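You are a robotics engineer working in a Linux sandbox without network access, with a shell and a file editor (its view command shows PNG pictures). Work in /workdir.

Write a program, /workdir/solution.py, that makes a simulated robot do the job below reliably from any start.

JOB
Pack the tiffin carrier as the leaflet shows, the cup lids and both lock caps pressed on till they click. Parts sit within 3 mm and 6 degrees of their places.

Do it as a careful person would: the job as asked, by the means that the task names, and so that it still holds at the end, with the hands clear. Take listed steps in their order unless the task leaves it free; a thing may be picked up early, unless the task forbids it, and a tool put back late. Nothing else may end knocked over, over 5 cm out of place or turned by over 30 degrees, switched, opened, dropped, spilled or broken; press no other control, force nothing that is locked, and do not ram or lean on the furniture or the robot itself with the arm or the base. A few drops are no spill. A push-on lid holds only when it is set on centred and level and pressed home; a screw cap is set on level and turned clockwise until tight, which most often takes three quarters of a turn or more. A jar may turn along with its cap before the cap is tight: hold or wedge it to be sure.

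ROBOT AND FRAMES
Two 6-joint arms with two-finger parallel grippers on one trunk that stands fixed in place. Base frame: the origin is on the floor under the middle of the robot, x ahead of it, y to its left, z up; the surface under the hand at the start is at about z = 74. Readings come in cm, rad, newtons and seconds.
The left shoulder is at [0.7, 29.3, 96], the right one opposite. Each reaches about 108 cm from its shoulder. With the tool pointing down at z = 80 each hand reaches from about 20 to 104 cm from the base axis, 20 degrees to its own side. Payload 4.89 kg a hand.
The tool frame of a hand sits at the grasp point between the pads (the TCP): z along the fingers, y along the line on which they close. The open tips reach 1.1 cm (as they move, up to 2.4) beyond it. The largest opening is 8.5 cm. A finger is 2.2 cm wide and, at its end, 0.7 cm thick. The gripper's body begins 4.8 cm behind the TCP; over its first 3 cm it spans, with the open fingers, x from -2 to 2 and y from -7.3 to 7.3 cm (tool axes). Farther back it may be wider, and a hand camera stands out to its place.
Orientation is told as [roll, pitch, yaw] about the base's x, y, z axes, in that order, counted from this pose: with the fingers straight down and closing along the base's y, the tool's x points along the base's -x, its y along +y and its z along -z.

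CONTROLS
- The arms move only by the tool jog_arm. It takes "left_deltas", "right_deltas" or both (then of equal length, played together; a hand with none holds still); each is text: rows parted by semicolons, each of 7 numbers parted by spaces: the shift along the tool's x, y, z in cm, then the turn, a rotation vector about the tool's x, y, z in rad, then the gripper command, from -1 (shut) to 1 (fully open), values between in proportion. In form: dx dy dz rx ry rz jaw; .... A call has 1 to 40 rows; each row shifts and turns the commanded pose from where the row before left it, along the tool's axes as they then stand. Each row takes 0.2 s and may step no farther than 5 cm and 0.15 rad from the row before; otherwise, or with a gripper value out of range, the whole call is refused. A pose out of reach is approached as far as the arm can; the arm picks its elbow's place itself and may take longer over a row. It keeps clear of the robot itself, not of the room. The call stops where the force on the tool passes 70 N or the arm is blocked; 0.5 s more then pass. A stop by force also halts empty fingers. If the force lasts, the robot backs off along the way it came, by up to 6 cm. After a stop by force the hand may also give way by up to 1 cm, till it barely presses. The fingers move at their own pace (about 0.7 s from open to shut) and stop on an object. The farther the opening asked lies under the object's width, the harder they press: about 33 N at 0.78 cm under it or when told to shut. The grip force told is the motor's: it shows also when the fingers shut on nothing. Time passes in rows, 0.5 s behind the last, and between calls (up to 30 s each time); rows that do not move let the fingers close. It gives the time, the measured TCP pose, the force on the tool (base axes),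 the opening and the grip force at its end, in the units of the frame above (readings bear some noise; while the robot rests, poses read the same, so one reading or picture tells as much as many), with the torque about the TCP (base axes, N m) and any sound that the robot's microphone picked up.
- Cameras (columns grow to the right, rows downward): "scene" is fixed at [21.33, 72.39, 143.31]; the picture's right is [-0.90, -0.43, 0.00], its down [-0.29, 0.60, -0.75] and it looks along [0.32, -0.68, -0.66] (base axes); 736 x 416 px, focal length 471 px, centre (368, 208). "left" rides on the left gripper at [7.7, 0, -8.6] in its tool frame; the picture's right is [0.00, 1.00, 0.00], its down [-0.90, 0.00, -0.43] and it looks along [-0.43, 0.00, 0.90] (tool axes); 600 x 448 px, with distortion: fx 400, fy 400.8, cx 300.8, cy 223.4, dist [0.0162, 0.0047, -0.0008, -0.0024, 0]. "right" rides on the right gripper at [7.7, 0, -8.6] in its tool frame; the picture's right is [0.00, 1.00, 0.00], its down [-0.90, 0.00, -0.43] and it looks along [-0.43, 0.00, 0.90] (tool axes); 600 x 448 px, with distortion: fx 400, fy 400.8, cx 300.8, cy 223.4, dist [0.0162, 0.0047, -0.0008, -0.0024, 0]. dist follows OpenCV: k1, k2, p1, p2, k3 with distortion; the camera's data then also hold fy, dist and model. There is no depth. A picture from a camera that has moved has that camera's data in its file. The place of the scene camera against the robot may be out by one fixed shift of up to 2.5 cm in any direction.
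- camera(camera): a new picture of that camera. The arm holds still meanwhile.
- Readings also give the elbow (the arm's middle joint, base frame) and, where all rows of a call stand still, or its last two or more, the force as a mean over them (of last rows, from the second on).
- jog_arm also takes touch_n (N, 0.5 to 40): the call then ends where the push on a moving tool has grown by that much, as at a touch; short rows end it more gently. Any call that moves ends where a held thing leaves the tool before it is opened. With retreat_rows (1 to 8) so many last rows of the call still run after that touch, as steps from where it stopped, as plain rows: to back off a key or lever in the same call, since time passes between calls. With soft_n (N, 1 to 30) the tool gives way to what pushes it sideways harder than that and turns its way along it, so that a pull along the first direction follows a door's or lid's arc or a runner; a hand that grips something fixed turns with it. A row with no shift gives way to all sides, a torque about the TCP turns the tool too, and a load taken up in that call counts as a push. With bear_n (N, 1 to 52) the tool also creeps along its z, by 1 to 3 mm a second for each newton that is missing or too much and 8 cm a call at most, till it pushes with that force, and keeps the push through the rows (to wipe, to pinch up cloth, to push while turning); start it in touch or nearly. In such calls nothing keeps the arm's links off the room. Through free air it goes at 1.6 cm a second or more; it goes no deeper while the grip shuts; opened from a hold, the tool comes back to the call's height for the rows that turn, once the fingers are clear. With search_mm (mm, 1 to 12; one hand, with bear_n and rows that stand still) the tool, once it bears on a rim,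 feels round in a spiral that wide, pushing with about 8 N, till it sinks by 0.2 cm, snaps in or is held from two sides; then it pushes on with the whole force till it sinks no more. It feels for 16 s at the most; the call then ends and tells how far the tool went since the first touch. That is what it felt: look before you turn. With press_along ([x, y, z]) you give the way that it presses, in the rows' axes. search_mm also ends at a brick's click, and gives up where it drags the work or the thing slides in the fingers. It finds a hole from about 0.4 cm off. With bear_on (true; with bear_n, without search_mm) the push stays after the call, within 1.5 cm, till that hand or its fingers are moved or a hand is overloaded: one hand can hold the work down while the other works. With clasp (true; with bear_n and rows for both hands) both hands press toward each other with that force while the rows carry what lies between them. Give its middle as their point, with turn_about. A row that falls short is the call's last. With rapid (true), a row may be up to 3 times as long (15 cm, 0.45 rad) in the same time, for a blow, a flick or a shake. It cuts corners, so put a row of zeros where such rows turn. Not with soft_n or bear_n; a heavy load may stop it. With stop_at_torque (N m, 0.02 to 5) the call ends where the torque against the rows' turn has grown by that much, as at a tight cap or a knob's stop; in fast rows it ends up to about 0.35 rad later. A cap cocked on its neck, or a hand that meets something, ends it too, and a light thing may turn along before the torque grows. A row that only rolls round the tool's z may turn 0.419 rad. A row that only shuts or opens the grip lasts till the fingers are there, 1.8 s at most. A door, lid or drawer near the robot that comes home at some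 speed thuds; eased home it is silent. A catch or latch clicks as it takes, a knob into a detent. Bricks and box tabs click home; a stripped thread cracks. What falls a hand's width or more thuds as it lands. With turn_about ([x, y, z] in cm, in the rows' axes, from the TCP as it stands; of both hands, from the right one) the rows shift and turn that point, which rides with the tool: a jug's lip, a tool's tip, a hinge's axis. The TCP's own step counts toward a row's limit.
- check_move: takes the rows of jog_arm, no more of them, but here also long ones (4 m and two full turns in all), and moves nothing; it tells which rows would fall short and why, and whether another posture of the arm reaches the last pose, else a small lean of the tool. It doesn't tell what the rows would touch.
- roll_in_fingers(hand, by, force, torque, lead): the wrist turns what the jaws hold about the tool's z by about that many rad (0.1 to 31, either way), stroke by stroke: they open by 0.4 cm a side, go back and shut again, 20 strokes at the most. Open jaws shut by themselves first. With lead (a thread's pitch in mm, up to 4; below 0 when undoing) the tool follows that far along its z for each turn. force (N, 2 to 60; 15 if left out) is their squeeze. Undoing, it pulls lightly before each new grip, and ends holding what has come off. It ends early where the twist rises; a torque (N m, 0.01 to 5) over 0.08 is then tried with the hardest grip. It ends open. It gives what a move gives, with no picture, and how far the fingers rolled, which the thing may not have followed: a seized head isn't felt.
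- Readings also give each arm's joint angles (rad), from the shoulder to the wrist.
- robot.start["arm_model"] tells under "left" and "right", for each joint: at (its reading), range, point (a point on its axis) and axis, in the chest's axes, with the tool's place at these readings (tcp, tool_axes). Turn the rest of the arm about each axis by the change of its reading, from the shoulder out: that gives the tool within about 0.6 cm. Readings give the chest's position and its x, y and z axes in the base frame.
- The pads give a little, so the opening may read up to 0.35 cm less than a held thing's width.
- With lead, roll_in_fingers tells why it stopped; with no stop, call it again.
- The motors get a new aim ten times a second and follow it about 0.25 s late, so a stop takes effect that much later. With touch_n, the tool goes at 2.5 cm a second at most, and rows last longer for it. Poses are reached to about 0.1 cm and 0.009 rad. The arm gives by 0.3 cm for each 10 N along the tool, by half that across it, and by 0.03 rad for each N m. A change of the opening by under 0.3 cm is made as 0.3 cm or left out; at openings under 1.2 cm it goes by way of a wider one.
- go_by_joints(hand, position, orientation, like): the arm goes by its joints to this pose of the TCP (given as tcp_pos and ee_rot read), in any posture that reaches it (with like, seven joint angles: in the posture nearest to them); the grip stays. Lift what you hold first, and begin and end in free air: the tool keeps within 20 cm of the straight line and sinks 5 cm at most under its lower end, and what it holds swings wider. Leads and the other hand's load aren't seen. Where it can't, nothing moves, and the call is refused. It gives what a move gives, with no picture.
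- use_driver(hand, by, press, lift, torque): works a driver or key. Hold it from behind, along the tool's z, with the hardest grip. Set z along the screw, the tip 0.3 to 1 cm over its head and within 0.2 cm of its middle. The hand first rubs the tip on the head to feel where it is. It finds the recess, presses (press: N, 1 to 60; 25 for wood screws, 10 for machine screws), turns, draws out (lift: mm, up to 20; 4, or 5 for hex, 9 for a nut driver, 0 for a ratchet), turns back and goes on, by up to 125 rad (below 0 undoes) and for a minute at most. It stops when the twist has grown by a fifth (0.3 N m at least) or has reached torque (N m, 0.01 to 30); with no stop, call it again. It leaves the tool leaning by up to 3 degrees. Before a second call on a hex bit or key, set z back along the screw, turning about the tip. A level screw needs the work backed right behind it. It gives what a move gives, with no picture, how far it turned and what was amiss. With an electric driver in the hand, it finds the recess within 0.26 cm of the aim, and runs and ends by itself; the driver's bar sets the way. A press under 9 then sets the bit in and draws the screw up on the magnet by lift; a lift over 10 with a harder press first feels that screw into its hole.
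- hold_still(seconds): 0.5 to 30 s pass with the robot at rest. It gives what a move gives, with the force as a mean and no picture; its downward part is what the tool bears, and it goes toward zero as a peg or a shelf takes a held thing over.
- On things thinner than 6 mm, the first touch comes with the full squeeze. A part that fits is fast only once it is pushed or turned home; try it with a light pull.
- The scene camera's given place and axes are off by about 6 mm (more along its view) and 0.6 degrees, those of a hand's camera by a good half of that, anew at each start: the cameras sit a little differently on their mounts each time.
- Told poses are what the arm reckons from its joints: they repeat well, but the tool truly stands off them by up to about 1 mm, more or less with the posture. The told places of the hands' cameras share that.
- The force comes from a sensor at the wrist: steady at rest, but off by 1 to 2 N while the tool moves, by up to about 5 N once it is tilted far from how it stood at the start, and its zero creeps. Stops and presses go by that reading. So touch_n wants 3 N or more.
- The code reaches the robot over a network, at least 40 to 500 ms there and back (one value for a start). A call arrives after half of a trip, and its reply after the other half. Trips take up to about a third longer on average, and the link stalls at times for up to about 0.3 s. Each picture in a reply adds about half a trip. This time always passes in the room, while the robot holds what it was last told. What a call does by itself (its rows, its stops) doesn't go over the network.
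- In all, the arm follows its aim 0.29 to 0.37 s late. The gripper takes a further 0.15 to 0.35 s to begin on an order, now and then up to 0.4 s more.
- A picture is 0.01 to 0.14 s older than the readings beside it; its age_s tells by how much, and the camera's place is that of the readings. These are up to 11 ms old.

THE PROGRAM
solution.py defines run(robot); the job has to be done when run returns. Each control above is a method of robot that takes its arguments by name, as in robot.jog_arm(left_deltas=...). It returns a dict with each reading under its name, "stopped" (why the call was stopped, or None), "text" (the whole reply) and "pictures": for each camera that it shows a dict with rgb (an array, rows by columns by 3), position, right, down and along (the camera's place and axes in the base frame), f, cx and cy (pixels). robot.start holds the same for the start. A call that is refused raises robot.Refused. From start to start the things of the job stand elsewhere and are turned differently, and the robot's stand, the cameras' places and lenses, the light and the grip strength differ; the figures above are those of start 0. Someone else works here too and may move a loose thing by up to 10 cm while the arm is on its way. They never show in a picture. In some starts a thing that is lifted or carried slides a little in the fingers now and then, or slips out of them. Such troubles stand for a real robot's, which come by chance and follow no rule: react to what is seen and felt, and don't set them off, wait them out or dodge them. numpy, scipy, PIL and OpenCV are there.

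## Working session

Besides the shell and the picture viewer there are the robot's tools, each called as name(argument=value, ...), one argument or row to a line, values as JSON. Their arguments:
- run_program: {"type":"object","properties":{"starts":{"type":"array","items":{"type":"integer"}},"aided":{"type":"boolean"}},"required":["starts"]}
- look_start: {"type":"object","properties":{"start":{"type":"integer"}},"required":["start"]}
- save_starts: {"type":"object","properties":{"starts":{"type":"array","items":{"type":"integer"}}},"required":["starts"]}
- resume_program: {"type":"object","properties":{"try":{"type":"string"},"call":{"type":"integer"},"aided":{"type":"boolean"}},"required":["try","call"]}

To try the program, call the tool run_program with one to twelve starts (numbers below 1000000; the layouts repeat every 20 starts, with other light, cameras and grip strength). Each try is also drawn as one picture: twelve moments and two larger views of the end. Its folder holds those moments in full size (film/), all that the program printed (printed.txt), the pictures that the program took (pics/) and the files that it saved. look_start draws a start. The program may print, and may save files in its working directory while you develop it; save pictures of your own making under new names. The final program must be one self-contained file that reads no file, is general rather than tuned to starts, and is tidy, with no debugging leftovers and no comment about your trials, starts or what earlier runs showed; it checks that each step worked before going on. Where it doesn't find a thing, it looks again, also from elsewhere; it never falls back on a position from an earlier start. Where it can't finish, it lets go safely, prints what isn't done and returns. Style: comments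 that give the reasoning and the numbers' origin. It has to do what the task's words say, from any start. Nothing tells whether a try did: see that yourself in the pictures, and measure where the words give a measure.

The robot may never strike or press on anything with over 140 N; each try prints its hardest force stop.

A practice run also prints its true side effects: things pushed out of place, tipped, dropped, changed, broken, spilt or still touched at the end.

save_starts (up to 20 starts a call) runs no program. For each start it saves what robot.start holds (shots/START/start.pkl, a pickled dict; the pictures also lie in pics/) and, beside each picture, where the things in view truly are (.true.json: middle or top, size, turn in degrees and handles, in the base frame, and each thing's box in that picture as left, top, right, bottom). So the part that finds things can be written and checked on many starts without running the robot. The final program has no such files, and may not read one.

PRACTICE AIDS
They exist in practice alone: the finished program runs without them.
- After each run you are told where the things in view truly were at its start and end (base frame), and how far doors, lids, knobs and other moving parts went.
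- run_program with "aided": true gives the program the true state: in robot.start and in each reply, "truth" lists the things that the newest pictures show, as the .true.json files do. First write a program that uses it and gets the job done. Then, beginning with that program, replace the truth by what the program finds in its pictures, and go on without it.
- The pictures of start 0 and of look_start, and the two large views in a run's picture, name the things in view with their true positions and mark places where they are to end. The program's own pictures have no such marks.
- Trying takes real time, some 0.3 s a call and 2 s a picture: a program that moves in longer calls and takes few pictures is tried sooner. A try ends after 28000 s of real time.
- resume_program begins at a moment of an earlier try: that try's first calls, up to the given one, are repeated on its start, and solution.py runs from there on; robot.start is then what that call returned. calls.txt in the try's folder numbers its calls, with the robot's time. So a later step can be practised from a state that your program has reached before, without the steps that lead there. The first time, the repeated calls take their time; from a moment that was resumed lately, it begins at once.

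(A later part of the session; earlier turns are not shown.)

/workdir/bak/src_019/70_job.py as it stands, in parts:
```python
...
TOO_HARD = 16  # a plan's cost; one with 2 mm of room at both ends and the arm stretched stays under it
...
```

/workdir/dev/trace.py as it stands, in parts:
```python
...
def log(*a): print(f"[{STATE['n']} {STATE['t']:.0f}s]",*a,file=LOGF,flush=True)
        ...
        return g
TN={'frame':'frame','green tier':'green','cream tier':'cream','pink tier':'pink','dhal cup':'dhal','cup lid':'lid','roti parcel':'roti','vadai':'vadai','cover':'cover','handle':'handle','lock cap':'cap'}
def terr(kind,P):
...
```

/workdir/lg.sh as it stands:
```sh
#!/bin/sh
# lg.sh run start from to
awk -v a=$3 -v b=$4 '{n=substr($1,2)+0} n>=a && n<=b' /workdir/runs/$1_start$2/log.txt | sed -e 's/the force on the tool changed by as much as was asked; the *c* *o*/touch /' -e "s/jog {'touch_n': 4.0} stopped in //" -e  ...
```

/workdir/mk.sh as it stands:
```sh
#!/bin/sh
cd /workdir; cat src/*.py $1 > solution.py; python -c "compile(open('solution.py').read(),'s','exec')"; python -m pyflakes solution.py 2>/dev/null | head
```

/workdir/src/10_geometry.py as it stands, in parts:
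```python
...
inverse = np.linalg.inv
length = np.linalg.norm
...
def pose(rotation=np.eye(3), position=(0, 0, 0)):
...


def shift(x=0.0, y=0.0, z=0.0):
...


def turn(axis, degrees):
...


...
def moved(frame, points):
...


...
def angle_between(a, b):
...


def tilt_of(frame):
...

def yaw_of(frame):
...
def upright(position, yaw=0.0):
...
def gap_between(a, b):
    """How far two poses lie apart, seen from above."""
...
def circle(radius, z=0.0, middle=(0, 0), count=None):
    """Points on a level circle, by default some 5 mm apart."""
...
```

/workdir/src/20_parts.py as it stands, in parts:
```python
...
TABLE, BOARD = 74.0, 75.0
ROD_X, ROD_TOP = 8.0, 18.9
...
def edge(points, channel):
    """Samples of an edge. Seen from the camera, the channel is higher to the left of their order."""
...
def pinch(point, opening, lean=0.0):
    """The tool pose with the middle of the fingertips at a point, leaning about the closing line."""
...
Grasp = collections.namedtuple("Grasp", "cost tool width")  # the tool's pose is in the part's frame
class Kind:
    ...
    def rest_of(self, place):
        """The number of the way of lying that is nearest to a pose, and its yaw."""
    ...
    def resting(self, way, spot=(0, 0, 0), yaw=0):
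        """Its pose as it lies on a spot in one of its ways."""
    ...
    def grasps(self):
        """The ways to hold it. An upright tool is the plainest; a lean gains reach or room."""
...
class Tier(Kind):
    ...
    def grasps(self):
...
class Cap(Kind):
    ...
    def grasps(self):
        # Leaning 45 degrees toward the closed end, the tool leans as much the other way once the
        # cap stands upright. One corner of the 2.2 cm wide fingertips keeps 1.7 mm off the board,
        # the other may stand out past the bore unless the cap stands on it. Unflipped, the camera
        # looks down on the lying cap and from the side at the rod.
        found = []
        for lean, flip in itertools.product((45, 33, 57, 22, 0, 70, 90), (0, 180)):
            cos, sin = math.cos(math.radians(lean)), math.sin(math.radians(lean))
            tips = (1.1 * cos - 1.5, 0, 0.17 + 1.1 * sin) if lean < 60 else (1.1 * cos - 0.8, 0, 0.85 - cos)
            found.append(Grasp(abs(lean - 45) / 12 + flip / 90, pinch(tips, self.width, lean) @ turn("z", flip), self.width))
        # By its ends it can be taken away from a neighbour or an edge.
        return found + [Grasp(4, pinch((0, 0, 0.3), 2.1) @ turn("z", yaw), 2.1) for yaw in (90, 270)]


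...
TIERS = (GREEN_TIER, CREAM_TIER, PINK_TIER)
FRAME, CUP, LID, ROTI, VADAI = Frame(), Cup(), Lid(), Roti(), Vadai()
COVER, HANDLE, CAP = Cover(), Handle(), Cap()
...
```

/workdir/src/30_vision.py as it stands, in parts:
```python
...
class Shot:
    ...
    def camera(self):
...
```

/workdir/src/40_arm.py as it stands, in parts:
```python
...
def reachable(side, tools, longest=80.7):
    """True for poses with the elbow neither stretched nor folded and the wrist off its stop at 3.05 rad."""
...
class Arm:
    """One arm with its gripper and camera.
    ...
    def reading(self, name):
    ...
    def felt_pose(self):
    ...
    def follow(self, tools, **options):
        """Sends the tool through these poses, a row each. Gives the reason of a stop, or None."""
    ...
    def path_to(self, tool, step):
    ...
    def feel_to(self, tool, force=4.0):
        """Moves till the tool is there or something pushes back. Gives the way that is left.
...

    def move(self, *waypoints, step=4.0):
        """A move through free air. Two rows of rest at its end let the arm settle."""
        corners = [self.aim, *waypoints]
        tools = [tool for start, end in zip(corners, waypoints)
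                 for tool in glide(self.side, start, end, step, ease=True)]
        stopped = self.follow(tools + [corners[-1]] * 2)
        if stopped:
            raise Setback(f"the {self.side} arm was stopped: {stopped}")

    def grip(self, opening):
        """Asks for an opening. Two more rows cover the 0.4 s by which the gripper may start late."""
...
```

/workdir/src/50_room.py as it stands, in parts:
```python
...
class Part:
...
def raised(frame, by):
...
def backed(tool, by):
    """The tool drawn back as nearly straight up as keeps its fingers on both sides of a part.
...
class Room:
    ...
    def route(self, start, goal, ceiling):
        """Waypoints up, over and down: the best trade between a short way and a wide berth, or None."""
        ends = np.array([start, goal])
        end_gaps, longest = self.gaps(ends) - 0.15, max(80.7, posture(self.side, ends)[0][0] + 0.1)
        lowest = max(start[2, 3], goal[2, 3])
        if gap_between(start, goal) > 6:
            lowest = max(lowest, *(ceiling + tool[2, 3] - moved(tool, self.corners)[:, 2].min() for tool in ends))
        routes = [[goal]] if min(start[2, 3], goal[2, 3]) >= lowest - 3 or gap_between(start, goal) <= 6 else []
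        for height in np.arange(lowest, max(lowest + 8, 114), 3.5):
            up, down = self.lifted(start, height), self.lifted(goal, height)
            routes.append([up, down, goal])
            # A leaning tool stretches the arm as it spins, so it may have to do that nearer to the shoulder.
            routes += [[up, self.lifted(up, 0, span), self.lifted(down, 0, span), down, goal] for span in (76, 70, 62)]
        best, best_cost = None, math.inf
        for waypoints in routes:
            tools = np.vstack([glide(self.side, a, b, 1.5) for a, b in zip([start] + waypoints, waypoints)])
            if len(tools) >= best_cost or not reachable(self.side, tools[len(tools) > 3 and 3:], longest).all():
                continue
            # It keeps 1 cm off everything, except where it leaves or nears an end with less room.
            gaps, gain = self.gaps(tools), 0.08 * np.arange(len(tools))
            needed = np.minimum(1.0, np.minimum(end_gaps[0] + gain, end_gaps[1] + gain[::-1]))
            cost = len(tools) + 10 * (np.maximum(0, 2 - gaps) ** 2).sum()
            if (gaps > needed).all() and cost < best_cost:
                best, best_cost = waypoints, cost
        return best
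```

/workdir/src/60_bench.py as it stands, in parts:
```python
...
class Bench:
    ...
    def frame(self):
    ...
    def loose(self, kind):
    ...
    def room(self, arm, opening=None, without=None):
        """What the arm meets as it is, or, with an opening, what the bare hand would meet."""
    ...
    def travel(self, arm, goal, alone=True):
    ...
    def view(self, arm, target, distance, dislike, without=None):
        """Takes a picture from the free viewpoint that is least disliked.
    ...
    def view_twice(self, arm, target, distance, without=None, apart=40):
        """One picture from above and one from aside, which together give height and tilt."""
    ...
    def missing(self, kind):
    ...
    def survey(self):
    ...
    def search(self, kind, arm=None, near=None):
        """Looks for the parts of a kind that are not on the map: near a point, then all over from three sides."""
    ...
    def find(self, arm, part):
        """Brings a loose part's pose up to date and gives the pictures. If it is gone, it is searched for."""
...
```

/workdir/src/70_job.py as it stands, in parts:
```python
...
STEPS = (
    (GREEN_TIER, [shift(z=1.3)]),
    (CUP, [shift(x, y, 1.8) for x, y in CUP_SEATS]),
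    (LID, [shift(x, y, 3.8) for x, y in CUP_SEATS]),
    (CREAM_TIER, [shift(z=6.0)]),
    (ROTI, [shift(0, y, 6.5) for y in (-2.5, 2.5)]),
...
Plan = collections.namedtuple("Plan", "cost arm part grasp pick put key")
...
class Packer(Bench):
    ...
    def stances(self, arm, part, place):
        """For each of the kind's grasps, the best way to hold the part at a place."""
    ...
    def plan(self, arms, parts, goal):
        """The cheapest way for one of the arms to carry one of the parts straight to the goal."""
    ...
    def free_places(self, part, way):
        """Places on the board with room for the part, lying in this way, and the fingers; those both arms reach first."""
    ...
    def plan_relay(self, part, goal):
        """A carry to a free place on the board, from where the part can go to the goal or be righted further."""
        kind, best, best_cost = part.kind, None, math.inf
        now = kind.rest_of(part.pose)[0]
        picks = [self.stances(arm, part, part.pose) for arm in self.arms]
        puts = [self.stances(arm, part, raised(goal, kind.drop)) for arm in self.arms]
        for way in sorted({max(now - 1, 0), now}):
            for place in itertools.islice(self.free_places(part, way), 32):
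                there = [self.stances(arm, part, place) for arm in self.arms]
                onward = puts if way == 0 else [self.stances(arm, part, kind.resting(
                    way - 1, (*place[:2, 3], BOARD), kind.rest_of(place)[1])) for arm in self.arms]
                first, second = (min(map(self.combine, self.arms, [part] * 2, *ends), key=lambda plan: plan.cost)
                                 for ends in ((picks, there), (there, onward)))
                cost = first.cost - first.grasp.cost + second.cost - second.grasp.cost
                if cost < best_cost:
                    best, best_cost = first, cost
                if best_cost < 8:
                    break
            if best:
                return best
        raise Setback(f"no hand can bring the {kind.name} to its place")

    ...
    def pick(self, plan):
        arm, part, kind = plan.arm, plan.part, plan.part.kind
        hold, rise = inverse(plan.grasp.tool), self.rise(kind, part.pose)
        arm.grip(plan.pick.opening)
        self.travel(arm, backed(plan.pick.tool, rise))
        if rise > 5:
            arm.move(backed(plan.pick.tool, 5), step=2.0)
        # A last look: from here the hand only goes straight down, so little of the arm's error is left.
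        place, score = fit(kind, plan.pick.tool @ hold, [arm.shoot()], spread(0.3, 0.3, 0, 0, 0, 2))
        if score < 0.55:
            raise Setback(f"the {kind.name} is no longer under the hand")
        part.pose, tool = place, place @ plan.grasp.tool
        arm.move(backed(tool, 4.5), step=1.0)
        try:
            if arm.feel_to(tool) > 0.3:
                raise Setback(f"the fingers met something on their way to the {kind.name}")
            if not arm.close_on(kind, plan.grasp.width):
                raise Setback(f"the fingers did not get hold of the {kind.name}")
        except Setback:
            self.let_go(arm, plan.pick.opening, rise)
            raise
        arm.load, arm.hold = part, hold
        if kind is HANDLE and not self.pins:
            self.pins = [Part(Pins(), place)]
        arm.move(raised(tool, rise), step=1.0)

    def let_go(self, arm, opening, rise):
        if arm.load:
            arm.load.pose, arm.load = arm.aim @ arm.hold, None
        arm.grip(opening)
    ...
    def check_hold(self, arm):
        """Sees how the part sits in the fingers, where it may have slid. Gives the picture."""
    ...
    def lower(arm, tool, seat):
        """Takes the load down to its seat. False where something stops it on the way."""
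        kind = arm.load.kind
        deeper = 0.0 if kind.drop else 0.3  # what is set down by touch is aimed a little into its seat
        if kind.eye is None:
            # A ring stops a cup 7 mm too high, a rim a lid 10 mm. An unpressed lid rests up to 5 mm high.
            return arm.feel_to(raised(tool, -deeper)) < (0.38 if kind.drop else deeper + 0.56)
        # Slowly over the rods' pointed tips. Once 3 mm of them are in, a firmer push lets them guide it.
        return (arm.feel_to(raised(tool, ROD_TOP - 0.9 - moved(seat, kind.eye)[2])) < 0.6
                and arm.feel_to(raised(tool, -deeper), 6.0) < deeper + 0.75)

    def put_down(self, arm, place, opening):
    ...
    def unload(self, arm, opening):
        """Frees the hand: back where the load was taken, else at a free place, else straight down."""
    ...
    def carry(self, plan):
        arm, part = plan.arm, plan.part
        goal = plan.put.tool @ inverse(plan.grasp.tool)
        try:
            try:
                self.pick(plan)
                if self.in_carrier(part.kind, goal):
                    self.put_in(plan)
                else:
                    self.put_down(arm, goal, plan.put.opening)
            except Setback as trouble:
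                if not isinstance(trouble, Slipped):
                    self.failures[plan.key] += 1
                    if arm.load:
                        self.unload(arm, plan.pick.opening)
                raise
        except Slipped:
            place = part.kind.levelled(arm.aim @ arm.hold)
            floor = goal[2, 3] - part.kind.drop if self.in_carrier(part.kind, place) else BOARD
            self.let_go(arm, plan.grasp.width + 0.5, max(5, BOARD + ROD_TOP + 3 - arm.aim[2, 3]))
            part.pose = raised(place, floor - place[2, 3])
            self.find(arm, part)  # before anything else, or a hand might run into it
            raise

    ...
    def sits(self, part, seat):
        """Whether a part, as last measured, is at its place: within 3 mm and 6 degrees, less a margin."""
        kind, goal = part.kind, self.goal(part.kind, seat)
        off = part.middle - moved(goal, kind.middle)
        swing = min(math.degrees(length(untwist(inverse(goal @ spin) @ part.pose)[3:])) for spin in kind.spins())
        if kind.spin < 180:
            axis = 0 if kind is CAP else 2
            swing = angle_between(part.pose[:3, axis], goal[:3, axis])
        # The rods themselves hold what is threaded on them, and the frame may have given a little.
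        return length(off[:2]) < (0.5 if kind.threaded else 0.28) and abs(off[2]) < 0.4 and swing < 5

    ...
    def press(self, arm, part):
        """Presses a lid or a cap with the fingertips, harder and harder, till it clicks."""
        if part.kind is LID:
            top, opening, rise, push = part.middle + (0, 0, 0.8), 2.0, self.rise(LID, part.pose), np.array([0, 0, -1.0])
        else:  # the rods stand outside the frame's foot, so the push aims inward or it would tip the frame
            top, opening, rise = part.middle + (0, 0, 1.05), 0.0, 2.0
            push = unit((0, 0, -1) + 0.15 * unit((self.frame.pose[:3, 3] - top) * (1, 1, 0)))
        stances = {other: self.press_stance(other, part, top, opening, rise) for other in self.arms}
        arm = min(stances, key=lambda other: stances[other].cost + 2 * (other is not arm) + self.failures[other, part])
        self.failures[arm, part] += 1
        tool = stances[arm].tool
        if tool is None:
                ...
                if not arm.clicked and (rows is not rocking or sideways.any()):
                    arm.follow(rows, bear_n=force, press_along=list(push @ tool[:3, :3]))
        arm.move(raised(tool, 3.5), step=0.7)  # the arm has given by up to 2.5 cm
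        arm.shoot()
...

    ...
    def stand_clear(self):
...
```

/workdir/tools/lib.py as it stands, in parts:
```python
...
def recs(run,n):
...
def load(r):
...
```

View /workdir/out/m1.png

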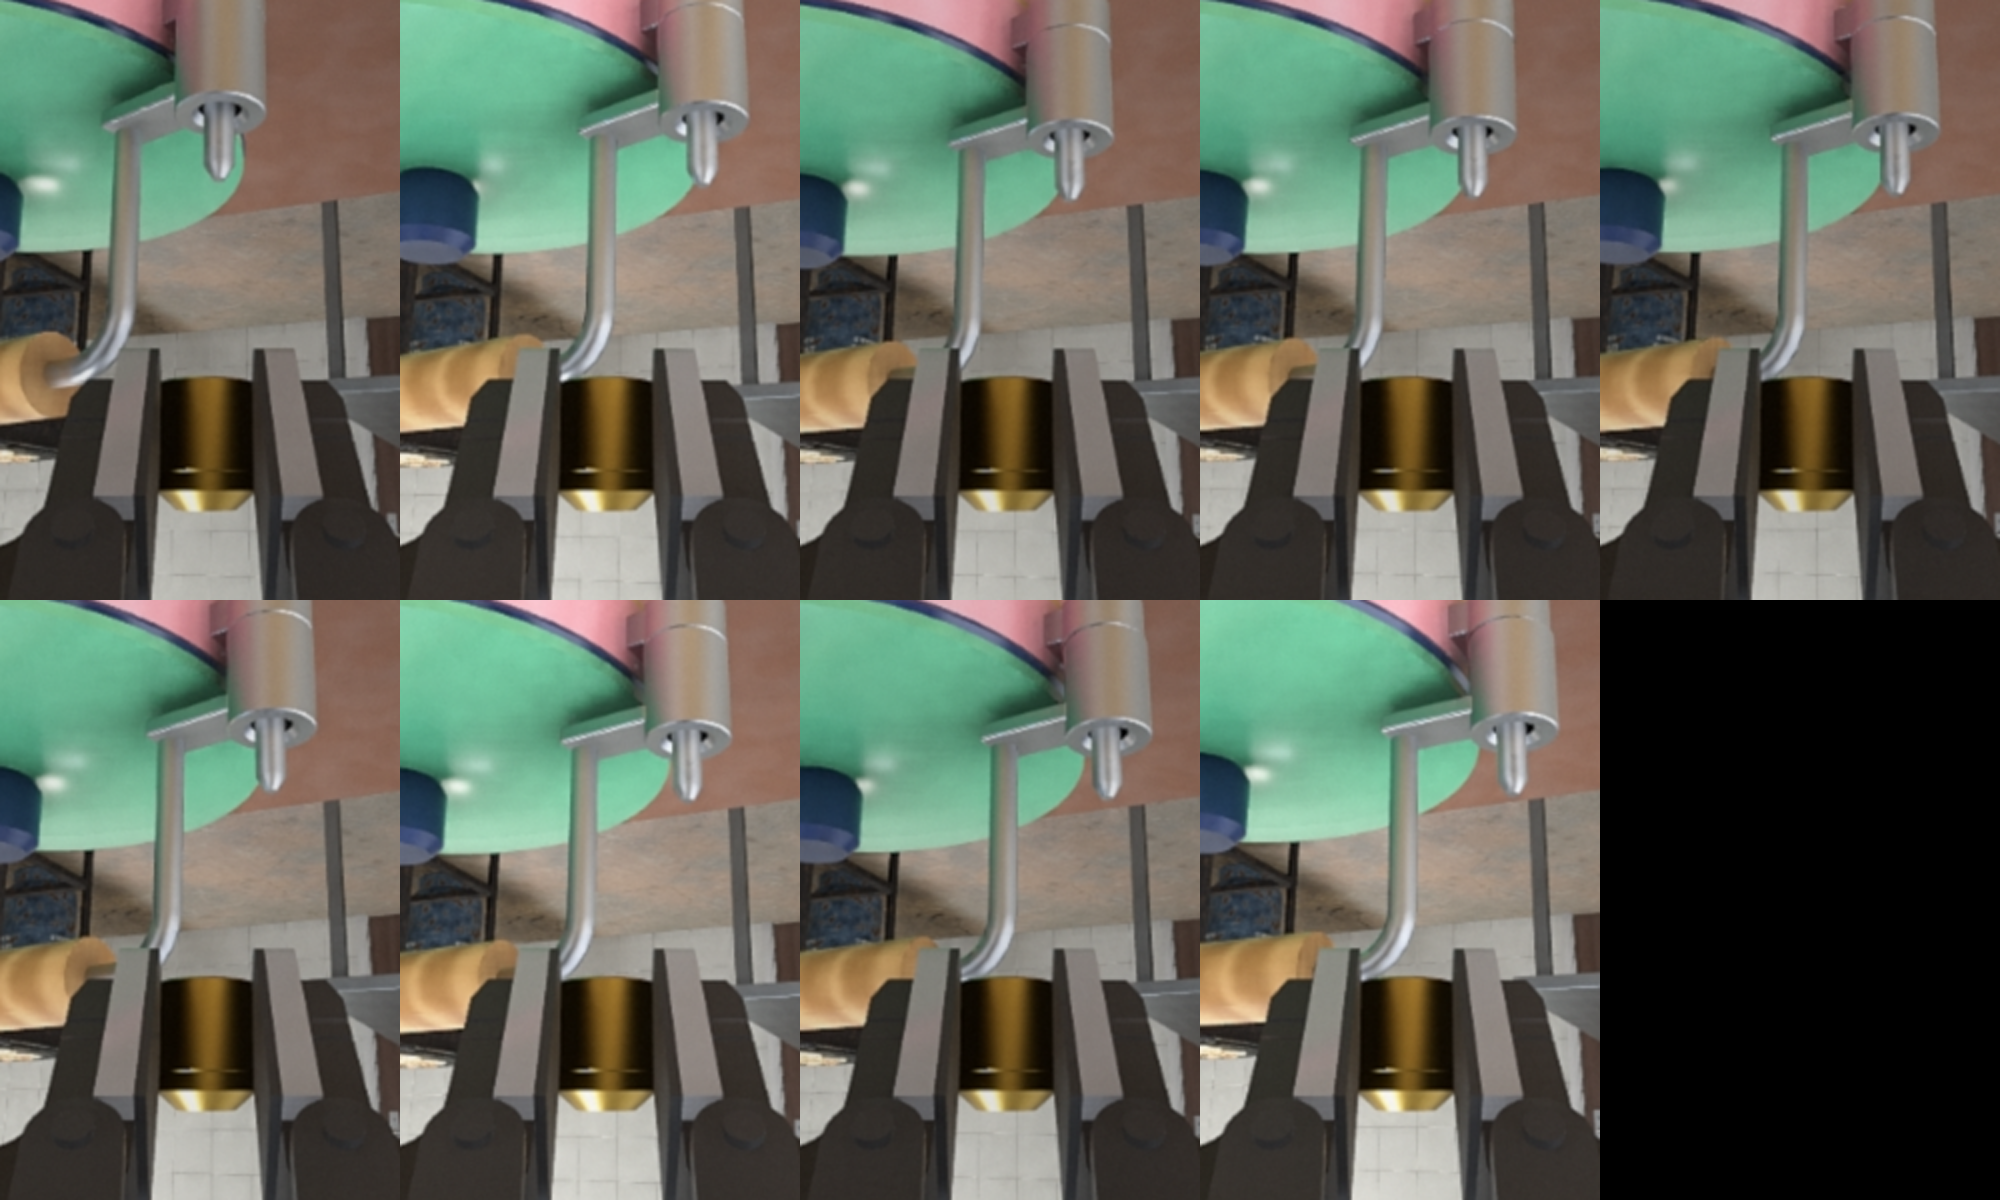

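```bash
cd /workdir && cat > dev/capx.py <<'EOF'

np.set_printoptions(suppress=True,precision=2,linewidth=200)
def run(robot):
    arm=Arm.__new__(Arm);arm.robot,arm.side,arm.reply=robot,'left',robot.start;arm.offset=np.zeros(3);arm.aim=arm.felt_pose();arm.opening=1.22;arm.load=None;arm.clicked=False
    home=arm.aim.copy();home[:2,3]=(80.13,0.33)
    def st(t): return f"{t} {np.array(arm.reading('tcp_pos'))} F{arm.reading('contact_force')} {(arm.reply['stopped'] or '')[28:60]} {arm.reply.get('heard') or ''}"
    down=list(np.array([0,0,-1.0])@home[:3,:3])
    rod=np.array([79.5,-1.4]);first=None
    for force,rad,off in ((6,0,(0.05,-0.1)),(6,0,(-0.15,0.1)),(6,0.1,(0.2,0.0)),(6,0.1,(-0.1,-0.15)),(10,0,(0,-0.25)),(10,0,(0.25,0.1)),(6,0.1,(-0.25,0.1))):
        r=robot.camera(camera='left');f=[t for t in r['truth'] if 'frame' in t['name']][0];a=math.radians(f['yaw']);now=np.array(f['centre'][:2])-8*np.array([math.cos(a),math.sin(a)])
        first=now if first is None else first
        top=shift(*(now-first+off))@home;arm.move(top,step=1.0)
        goal=top.copy();goal[2,3]=94.7
        arm.feel_to(goal);o=st('touch')
        t=arm.aim;arm.follow([shift(*(rad*min(1,a/2,(4*math.pi-a)/2)*np.array([math.cos(a),math.sin(a)])))@t for a in np.linspace(0,4*math.pi,16)],bear_n=force,press_along=down)
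        print(force,rad,off,'drift',now-first,o,st('->'))
        up=top
        arm.aim=arm.felt_pose();up=arm.aim.copy();up[2,3]=home[2,3]
        arm.follow(arm.path_to(up,0.5));arm.aim=arm.felt_pose();arm.move(up,step=1.0)
EOF
./mk.sh dev/capx.py
```

```text
(no output)
```

resume_program(
  try="020_start12",
  call=727,
  aided=true,
)

```text
start 12: the program ran to its end; ended at 2048 s after 42 calls; force stops 0; side effects: tf clip0 is still touched; picture: runs/022_start12/film.png
truly, at the start (base frame, cm): tiffin frame middle [72.1, -4.6, 84.4], turned -157.0 degrees; green tiffin tier middle [73.5, 31.0, 77.6], turned 0.0 degrees; cream tiffin tier middle [73.5, 14.0, 77.6], turned 0.0 degrees; pink tiffin tier middle [73.5, -23.0, 77.6], turned 0.0 degrees; dhal cup middle [54.0, 46.9, 75.5], turned 31.0 degrees; dhal cup middle [59.5, 31.5, 76.5], turned -80.0 degrees; roti parcel middle [52.6, 17.2, 76.6], turned -156.0 degrees; roti parcel middle [60.7, 14.0, 76.6], turned -90.0 degrees; vadai fritter middle [48.5, -23.8, 75.7], turned -64.0 degrees; vadai fritter middle [63.1, -40.8, 76.1], turned 157.0 degrees; vadai fritter middle [56.9, -19.1, 76.1], turned 179.0 degrees; vadai fritter middle [47.3, -7.1, 75.1], turned -100.0 degrees; tiffin cover middle [74.5, -40.3, 76.6], turned -90.0 degrees; tiffin handle middle [54.5, -4.5, 78.8], turned -90.0 degrees; orange cup lid middle [66.2, 47.7, 74.8], turned -96.0 degrees; orange cup lid middle [49.9, 29.6, 75.8], turned -49.0 degrees
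truly, at the end (base frame, cm): tiffin frame middle [72.1, -4.6, 84.4], turned -156.0 degrees; green tiffin tier middle [72.1, -4.6, 78.9], turned 24.0 degrees; cream tiffin tier middle [72.1, -4.7, 83.6], turned 24.0 degrees; pink tiffin tier middle [72.1, -4.7, 88.3], turned 24.0 degrees; tiffin cover middle [72.1, -4.8, 92.0], turned -51.0 degrees; tiffin handle middle [72.1, -4.6, 94.2], turned -156.0 degrees; brass lock cap middle [79.4, -1.1, 99.2], turned 91.0 degrees; brass lock cap middle [64.8, -7.8, 93.6], turned 174.0 degrees; brown work board middle [66.5, -4.5, 75.1], turned -90.0 degrees; tiffin leaflet middle [102.4, -17.5, 87.3], turned -76.0 degrees
6 0 (0.05, -0.1) drift [0. 0.] touch [80.17  0.27 94.84] F[1.2, 0.3, -1.6]   -> [80.16  0.29 94.52] F[0.0, 0.6, 5.1]  
6 0 (-0.15, 0.1) drift [0. 0.] touch [80.06  0.38 95.42] F[0.8, -0.3, -1.0] ): the force on the tool changed  -> [80.08  0.4  94.5 ] F[3.4, -1.7, 4.7]  
6 0.1 (0.2, 0.0) drift [-0.06  0.13] touch [80.23  0.4  95.4 ] F[0.2, 0.0, -2.4] ): the force on the tool changed  -> [80.21  0.38 94.5 ] F[-2.7, 1.4, 6.6]  
6 0.1 (-0.1, -0.15) drift [-0.06  0.13] touch [80.07  0.38 95.22] F[1.9, 0.1, -2.2] ): the force on the tool changed  -> [80.04  0.36 94.51] F[4.4, 0.2, 6.0]  
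10 0 (0, -0.25) drift [-0.06  0.13] touch [80.07  0.33 94.84] F[2.2, 2.4, -0.4]   -> [80.12  0.33 94.11] F[0.2, 2.5, 9.7]  
10 0 (0.25, 0.1) drift [-0.06  0.13] touch [80.29  0.65 95.38] F[1.5, -0.1, -0.5] ): the force on the tool changed  -> [80.33  0.67 95.18] F[1.3, 2.3, 8.6]  
6 0.1 (-0.25, 0.1) drift [-0.06  0.13] touch [79.92  0.59 95.16] F[1.8, -0.2, -1.5] ): the force on the tool changed  -> [80.03  0.51 94.89] F[6.0, -3.7, 5.0]
```

```bash
cd /workdir; ./lg.sh 020 12 430 470 150; python - <<'EOF'
exec(open('/workdir/tools/lib.py').read())
for r in recs('020',12):
    if 430<r['n']<506 and r['n'] in (433,435,440,441,442,457,458,466,468) or 496<r['n']<510: print(r['n'],[(np.round(t['centre'],1),t['tilt']) for t in r['truth'] if 'vadai' in t['name']])
EOF
grep -h -E "holds" runs/020_*/log.txt | awk '{print $4,$6}' | sort | uniq -c; grep -h -A1 "holds True" runs/020_*/log.txt | grep picked | awk '{printf "%s/%s ",$5,$7}'
```

```text
[430 1159s] carrier sc 0.88 n 208 d [0.06 -0.06 -0.17] 0.0 err[0.02 -0.16 -0.02] tilt 0/0 dyaw 0.2
[434 1168s] measure vadai [48.51 -23.78 75.61] sc 0.93 tilt 34 err[0.01 0.02 -0.09] tilt 34/33
[434 1168s] carry left cost 4.8 g1.0 pick 0.7/5.55 put 3.1/5.55 lean 22,12 to [73.49 -1.34 86.48]
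[444 1191s] holds False asked 4.27 4.25 0.1
[449 1199s] holds False asked 4.21 4.25 0.0
[454 1206s] holds True asked 4.15 4.15 0.9
[455 1209s] picked w 4.12 gf 0.1
[461 1224s] holds False asked 4.15 4.12 0.2
[461 1224s] ! check_hold the vadai is not in the fingers
[468 1244s] measure vadai None
458 [(array([ 48.6, -23.9,  75.7]), 35), (array([70.7, -8.1, 87.3]), 0), (array([68.6, -3.3, 87.3]), 0), (array([75.6, -6. , 87.3]), 0)]
466 [(array([ 48.6, -23.9,  75.7]), 35), (array([70.7, -8.1, 87.3]), 0), (array([68.6, -3.3, 87.3]), 0), (array([75.6, -6. , 87.3]), 0)]
468 [(array([ 48.6, -23.9,  75.7]), 35), (array([70.7, -8.1, 87.3]), 0), (array([68.6, -3.3, 87.3]), 0), (array([75.6, -6. , 87.3]), 0)]
497 [(array([ 48.6, -23.9,  75.7]), 35), (array([70.7, -8.1, 87.3]), 0), (array([68.6, -3.3, 87.3]), 0), (array([75.6, -6. , 87.3]), 0)]
499 [(array([ 48.6, -23.9,  75.7]), 35), (array([70.7, -8.1, 87.3]), 0), (array([68.6, -3.3, 87.3]), 0), (array([75.6, -6. , 87.3]), 0)]
501 [(array([ 48.6, -23.9,  75.7]), 35), (array([70.7, -8.1, 87.3]), 0), (array([68.6, -3.3, 87.3]), 0), (array([75.6, -6. , 87.3]), 0)]
504 [(array([ 48.6, -23.9,  75.7]), 35), (array([70.7, -8.1, 87.3]), 0), (array([68.6, -3.3, 87.3]), 0), (array([75.6, -6. , 87.3]), 0)]
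506 [(array([ 48.6, -23.9,  75.7]), 35), (array([70.7, -8.1, 87.3]), 0), (array([68.6, -3.3, 87.3]), 0), (array([75.6, -6. , 87.3]), 0)]
508 [(array([ 48.6, -23.9,  75.7]), 35), (array([70.7, -8.1, 87.3]), 0), (array([68.6, -3.3, 87.3]), 0), (array([75.6, -6. , 87.3]), 0)]
      7 False 4.09
     24 False 4.15
     42 False 4.21
     42 False 4.27
      7 True 4.03
     16 True 4.09
     19 True 4.15
4.12/0.3 4.15/0.8 4.08/0.8 4.15/0.6 4.17/0.1 4.17/0.4 4.17/0.5 4.17/0.4 4.09/1.2 4.09/1.0 4.09/0.9 4.15/0.4 4.08/0.4 4.15/0.5 4.05/1.1 4.12/0.1 4.08/0.4 4.08/1.1 4.08/0.3 4.08/0.3 4.08/0.6 4.09/0.6 4.15/0.4 4.15/0.8 4.12/0.1 4.09/1.0 4.08/0.6 4.08/0.3 4.08/1.0 4.08/0.5 4.11/0.4 4.08/0.1 3.93/1.7 4.16/0.6 4.12/0.3 4.12/0.7 4.16/0.3 4.16/0.2 4.16/1.0 4.08/0.7 4.08/1.0 4.16/0.3 
```

```bash
cd /workdir && cp -r src bak/src_020 && python - <<'EOF'
def sub(p,a,b):
    s=open(p).read();assert s.count(a)==1,(p,a,s.count(a));open(p,'w').write(s.replace(a,b))
sub('src/50_room.py','''            # It keeps 1 cm off everything, except where it leaves or nears an end with less room.
            gaps, gain = self.gaps(tools), 0.08 * np.arange(len(tools))
            needed = np.minimum(1.0, np.minimum(end_gaps[0] + gain, end_gaps[1] + gain[::-1]))
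''','''            # It keeps 1 cm off everything, except near the plumb line of an end that has less room.
            steps = np.diff(np.vstack([[start], tools]), axis=0)
            gain = 0.05 * np.cumsum(length(steps[:, :2, 3], axis=1) + 10 * length(steps[:, :3, :3], axis=(1, 2)))
            needed = np.minimum(1.0, np.minimum(end_gaps[0] + gain, end_gaps[1] + gain[-1] - gain))
            gaps = self.gaps(tools)
''')
sub('src/20_parts.py','''        # By its ends it can be taken away from a neighbour or an edge.
        return found + [Grasp(4, pinch((0, 0, 0.3), 2.1) @ turn("z", yaw), 2.1) for yaw in (90, 270)]
''','''        # By its ends, or with half the pads, it can be taken away from a neighbour or the board's edge.
        for yaw, width, offsets in ((0, self.width, (0.55, -0.55, 1.1, -1.1)), (90, 2.1, (0, 0.55, -0.55))):
            found += [Grasp(4 + 2 * abs(x), turn("z", yaw + flip) @ pinch((x, 0, 0.4), width), width)
                      for x in offsets for flip in (0, 180)]
        return found
''')
sub('src/70_job.py','''        return (arm.feel_to(raised(tool, ROD_TOP - 0.9 - moved(seat, kind.eye)[2])) < 0.6
                and arm.feel_to(raised(tool, -deeper), 6.0) < deeper + 0.75)
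''','''        left = arm.feel_to(raised(tool, ROD_TOP - 0.9 - moved(seat, kind.eye)[2]))
        if kind is CAP and 0 < left < 0.85:
            # The narrow bore catches on the tip when it is 1 mm off. Stirred by as much, it slides on.
            arm.bear([shift(*point) @ arm.aim for point in 2 * list(circle(0.1, count=8))], 6, (0, 0, -1))
            arm.ease_off(0.3)
            return arm.aim[2, 3] < tool[2, 3] + 0.55
        return left < 0.65 and arm.feel_to(raised(tool, -deeper), 6.0) < deeper + 0.75
''')
sub('src/70_job.py','''                    arm.follow(rows, bear_n=force, press_along=list(push @ tool[:3, :3]))
''','''                    arm.bear(rows, force, push)
''')
sub('src/40_arm.py','''    def move(self, *waypoints, step=4.0):''','''    def bear(self, tools, force, way):
        """Pushes along a way with this force while the tool goes through these poses."""
        self.follow(tools, bear_n=force, press_along=list(np.dot(way, self.aim[:3, :3])))

    def ease_off(self, by):
        """Takes a push back, by as much as the arm has given, and learns where the tool has got to."""
        self.follow([shift(z=by) @ self.aim] * 3)
        self.aim = self.felt_pose()

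    def move(self, *waypoints, step=4.0):''')
sub('src/70_job.py','''        arm.move(raised(tool, rise), step=1.0)

    def let_go''','''        arm.move(raised(tool, rise), step=1.0)
        if kind.soft:  # so light a grip may have left it behind unfelt
            self.check_hold(arm)

    def let_go''')
sub('src/70_job.py','''                if not isinstance(trouble, Slipped):
                    self.failures[plan.key] += 1
                    if arm.load:
                        self.unload(arm, plan.pick.opening)
''','''                self.failures[plan.key] += 1
                if arm.load and not isinstance(trouble, Slipped):
                    self.unload(arm, plan.pick.opening)
''')
sub('src/70_job.py','''        if kind.spin < 180:
            axis = 0 if kind is CAP else 2
            swing = angle_between(part.pose[:3, axis], goal[:3, axis])
''','''        if kind is CAP:  # till it is pressed, it may lean on its rod by twice as much
            swing = angle_between(part.pose[:3, 0], goal[:3, 0]) / 2
        elif kind.spin < 180:
            swing = angle_between(part.pose[:3, 2], goal[:3, 2])
''')
EOF
cat > tools/t20.py <<'EOF'
exec(open('/workdir/tools/lib.py').read())
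R={r['n']:r for r in recs('020',3)}
s=load(R[131]);B=s.bench;arm=s.arm;part=B.loose(CUP)[0];part.pose=upright((71.7,-2.56,75.12))
p=B.plan([arm],[part],B.frame.pose@STEPS[1][1][1]);arm.opening=p.pick.opening
print(B.route(arm,backed(p.pick.tool,5)) is not None)
R={r['n']:r for r in recs('020',11)}
s=load(R[582]);B=s.bench;part=B.loose(CAP)[0];t0=time.time()
r=B.plan_relay(part,B.frame.pose@STEPS[-1][1][1]);print(r.cost,r.key[2],r.pick.opening,time.time()-t0)
# caps all along the strip
P0=part.pose.copy();edge_x=moved(B.board.pose,(-17,0,0))[0]
for d in (0.0,0.3,0.6):
    o=''
    for yaw in range(0,360,20):
        P=CAP.resting(0,(0,-14,74),yaw);P[0,3]=edge_x-d-moved(P,CAP.body)[:,0].max();part.pose=P
        st=B.stances(B.arms[1],part,P);o+=' %.0f'%min(a.cost+g.cost for a,g in zip(st,CAP.grasps()))
    print(d,o)
EOF
python tools/t20.py
```

```text
True
9.664738947517549 20 3.49 5.183457612991333
0.0  4 8 12 inf 10 9 inf 11 7 4 8 11 inf 9 9 inf 13 9
0.3  3 7 11 inf 8 7 10 7 4 4 6 9 10 7 7 inf 11 7
0.6  3 6 9 9 6 5 8 5 3 4 6 6 8 6 5 9 9 4
```

```bash
cd /workdir && python - <<'EOF'
def sub(p,a,b):
    s=open(p).read();assert s.count(a)==1,(p,a,s.count(a));open(p,'w').write(s.replace(a,b))
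sub('src/20_parts.py','''((0, self.width, (0.55, -0.55, 1.1, -1.1)), (90, 2.1, (0, 0.55, -0.55))):
            found += [Grasp(4 + 2 * abs(x), turn("z", yaw + flip) @ pinch((x, 0, 0.4), width), width)
''','''((0, self.width, (0.6, -0.6, 1.2, -1.4)), (90, 2.1, (0, 0.5, -0.5, 0.9, -0.9))):
            found += [Grasp(4 + 3 * x * x, turn("z", yaw) @ pinch((x, 0, 0.4), width) @ turn("z", flip), width)
''')
EOF
python tools/t20.py
```

```text
True
11.132390168796261 29 3.0 59.950804233551025
0.0  4 10 14 inf 9 8 11 13 7 4 9 13 11 8 8 inf 15 10
0.3  3 8 13 11 7 7 9 7 4 4 6 10 9 7 7 11 13 8
0.6  3 6 10 9 6 5 8 5 3 4 6 6 8 6 5 9 10 4
```

```bash
cd /workdir && python - <<'EOF'
def sub(p,a,b):
    s=open(p).read();assert s.count(a)==1,(p,a,s.count(a));open(p,'w').write(s.replace(a,b))
sub('src/70_job.py','''            for place in itertools.islice(self.free_places(part, way), 32):
''','''            for tried, place in zip(range(32), self.free_places(part, way)):
''')
sub('src/70_job.py','''                if best_cost < 8:
''','''                if best_cost < 7 + tried / 2:
''')
EOF
cat > dev/drops.py <<'EOF'

# ---- drop test (after trace.py)
def tru(kind,near):
    c=[t for t in STATE['truth'] if TN[kind.name] in t['name']]
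    return min(c,key=lambda t:length(np.array(t['centre'])-near)) if c else None
def drop_test(robot,ORDER):
    b=Packer(robot);b.survey();rng=np.random.default_rng(int(abs(b.arms[0].mount[0,3])*1e6)%100000)
    used=set()
    for kind in ORDER(rng):
        seat=[s for k,s in STEPS if k is kind][0][0];goal=b.frame.pose@seat;log('=== DROP',kind.name)
        try:
            cands=[p for p in b.loose(kind) if p not in used]
            if not cands: continue
            part=min(cands,key=lambda p:tilt_of(p.pose)+abs(p.pose[1,3])/5);arm=b.arms[int(part.pose[1,3]<0)];b.find(arm,part)
            st=b.stances(arm,part,part.pose);gs=kind.grasps()
            i=min(range(len(gs)),key=lambda i:st[i].cost+(gs[i].cost if kind not in (CUP,LID) else abs(gs[i].cost-2)))
            plan=Plan(0,arm,part,gs[i],st[i],st[i],0)
            if st[i].tool is None: log('no pick');continue
            spots=[p for p in itertools.islice(b.free_places(part,0),300) if p[1,3]*(1 if arm.side=='left' else -1)>-5 and gap_between(p,b.frame.pose)>16 and abs(moved(inverse(b.board.pose),p[:3,3])[0])<12]
            spots=spots or [part.pose]
            b.pick(plan);room=b.room(arm);done=False
            for k in range(300):
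                spot=spots[rng.integers(len(spots))];az=rng.uniform(0,360);ang=rng.uniform(*ANG.get(kind.name,(20,50)))
                P=shift(*spot[:2,3],BOARD+kind.radius*.7+rng.uniform(5,14))@turn('z',az)@turn('x',ang)@turn('z',rng.uniform(0,360))@shift(*-kind.middle)
                tool=P@inverse(arm.hold)
                if tool[2,2]<-0.3 and reachable(arm.side,tool[None],78)[0] and room.gaps(tool[None])[0]>2 and b.route(arm,tool): done=True;break
            if not done: b.unload(arm,plan.pick.opening);log('no drop pose');continue
            b.travel(arm,tool);arm.load=None;arm.grip(8.5 if kind not in TIERS else 5);log('dropped at',P[:3,3],'tilt %.0f'%ang)
            arm.move(raised(arm.aim,5))
            part.pose=kind.resting(0,(*moved(P,kind.middle)[:2],BOARD),yaw_of(P));others=[p for p in b.parts if p is not part]
            b.view(arm,part.middle,40,lambda way,_:angle_between(way,(0,0,1)),part)
            c=[t for t in STATE['truth'] if TN[kind.name] in t['name'] and all(length(np.array(t['centre'])-p.middle)>1.2 for p in others if p.kind is kind)]
            t=c[0] if c else None;log('LANDED',kind.name,t and (t['centre'],t['tilt'],t['yaw']))
            if t and t['tilt']>40 and kind is not CAP:
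                b.view_twice(arm,np.array(t['centre']),kind.distance+16,part,apart=25);b.view_twice(arm,np.array(t['centre']),kind.distance,part)
                if kind.name in NO_RECOVERY:
                    part.pose=kind.resting(0,(*t['centre'][:2],BOARD));used.add(part);continue
            for n in range(8):
                try:
                    b.search(kind);part=[p for p in b.loose(kind) if p not in others][0];arm=b.arms[int(part.pose[1,3]<0)]
                    b.find(arm,part);way=kind.rest_of(part.pose)[0];t=tru(kind,part.middle);log(' way',way,'true',t and (t['centre'],t['tilt']))
                    p=b.plan(b.arms,[part],goal)
                    if p.cost<=TOO_HARD and (way==0 or kind is CAP): log('RECOVERED',kind.name,t and t['tilt']);used.add(part);break
                    b.carry(b.plan_relay(part,goal))
                except Setback as e:
                    log('setback',e)
                    if 'nowhere' in str(e): break
            else: log('NOT RECOVERED',kind.name)
            if b.missing(kind):
                log('LOST',kind.name);q=Part(kind,kind.resting(0,(*(t['centre'][:2] if t else (0,150)),BOARD)));b.parts.append(q);used.add(q)
        except Setback as e:
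            log('test setback',e)
            for a in b.arms:
                if a.load: b.let_go(a,6,5)
    b.stand_clear()
ANG={'dhal cup':(65,95),'cup lid':(70,95),'roti parcel':(50,80),'handle':(30,60),'cover':(30,70),'lock cap':(20,90),'vadai':(40,70)}
NO_RECOVERY=('dhal cup','cover','green tier','cream tier','pink tier')
def _run(robot): drop_test(robot,lambda rng:[CUP,LID,ROTI,HANDLE,CUP,LID,ROTI,COVER,VADAI,CAP,TIERS[rng.integers(3)]])
EOF
cat dev/trace.py dev/drops.py > out/tail.py; ./mk.sh out/tail.py
```

```text
(no output)
```

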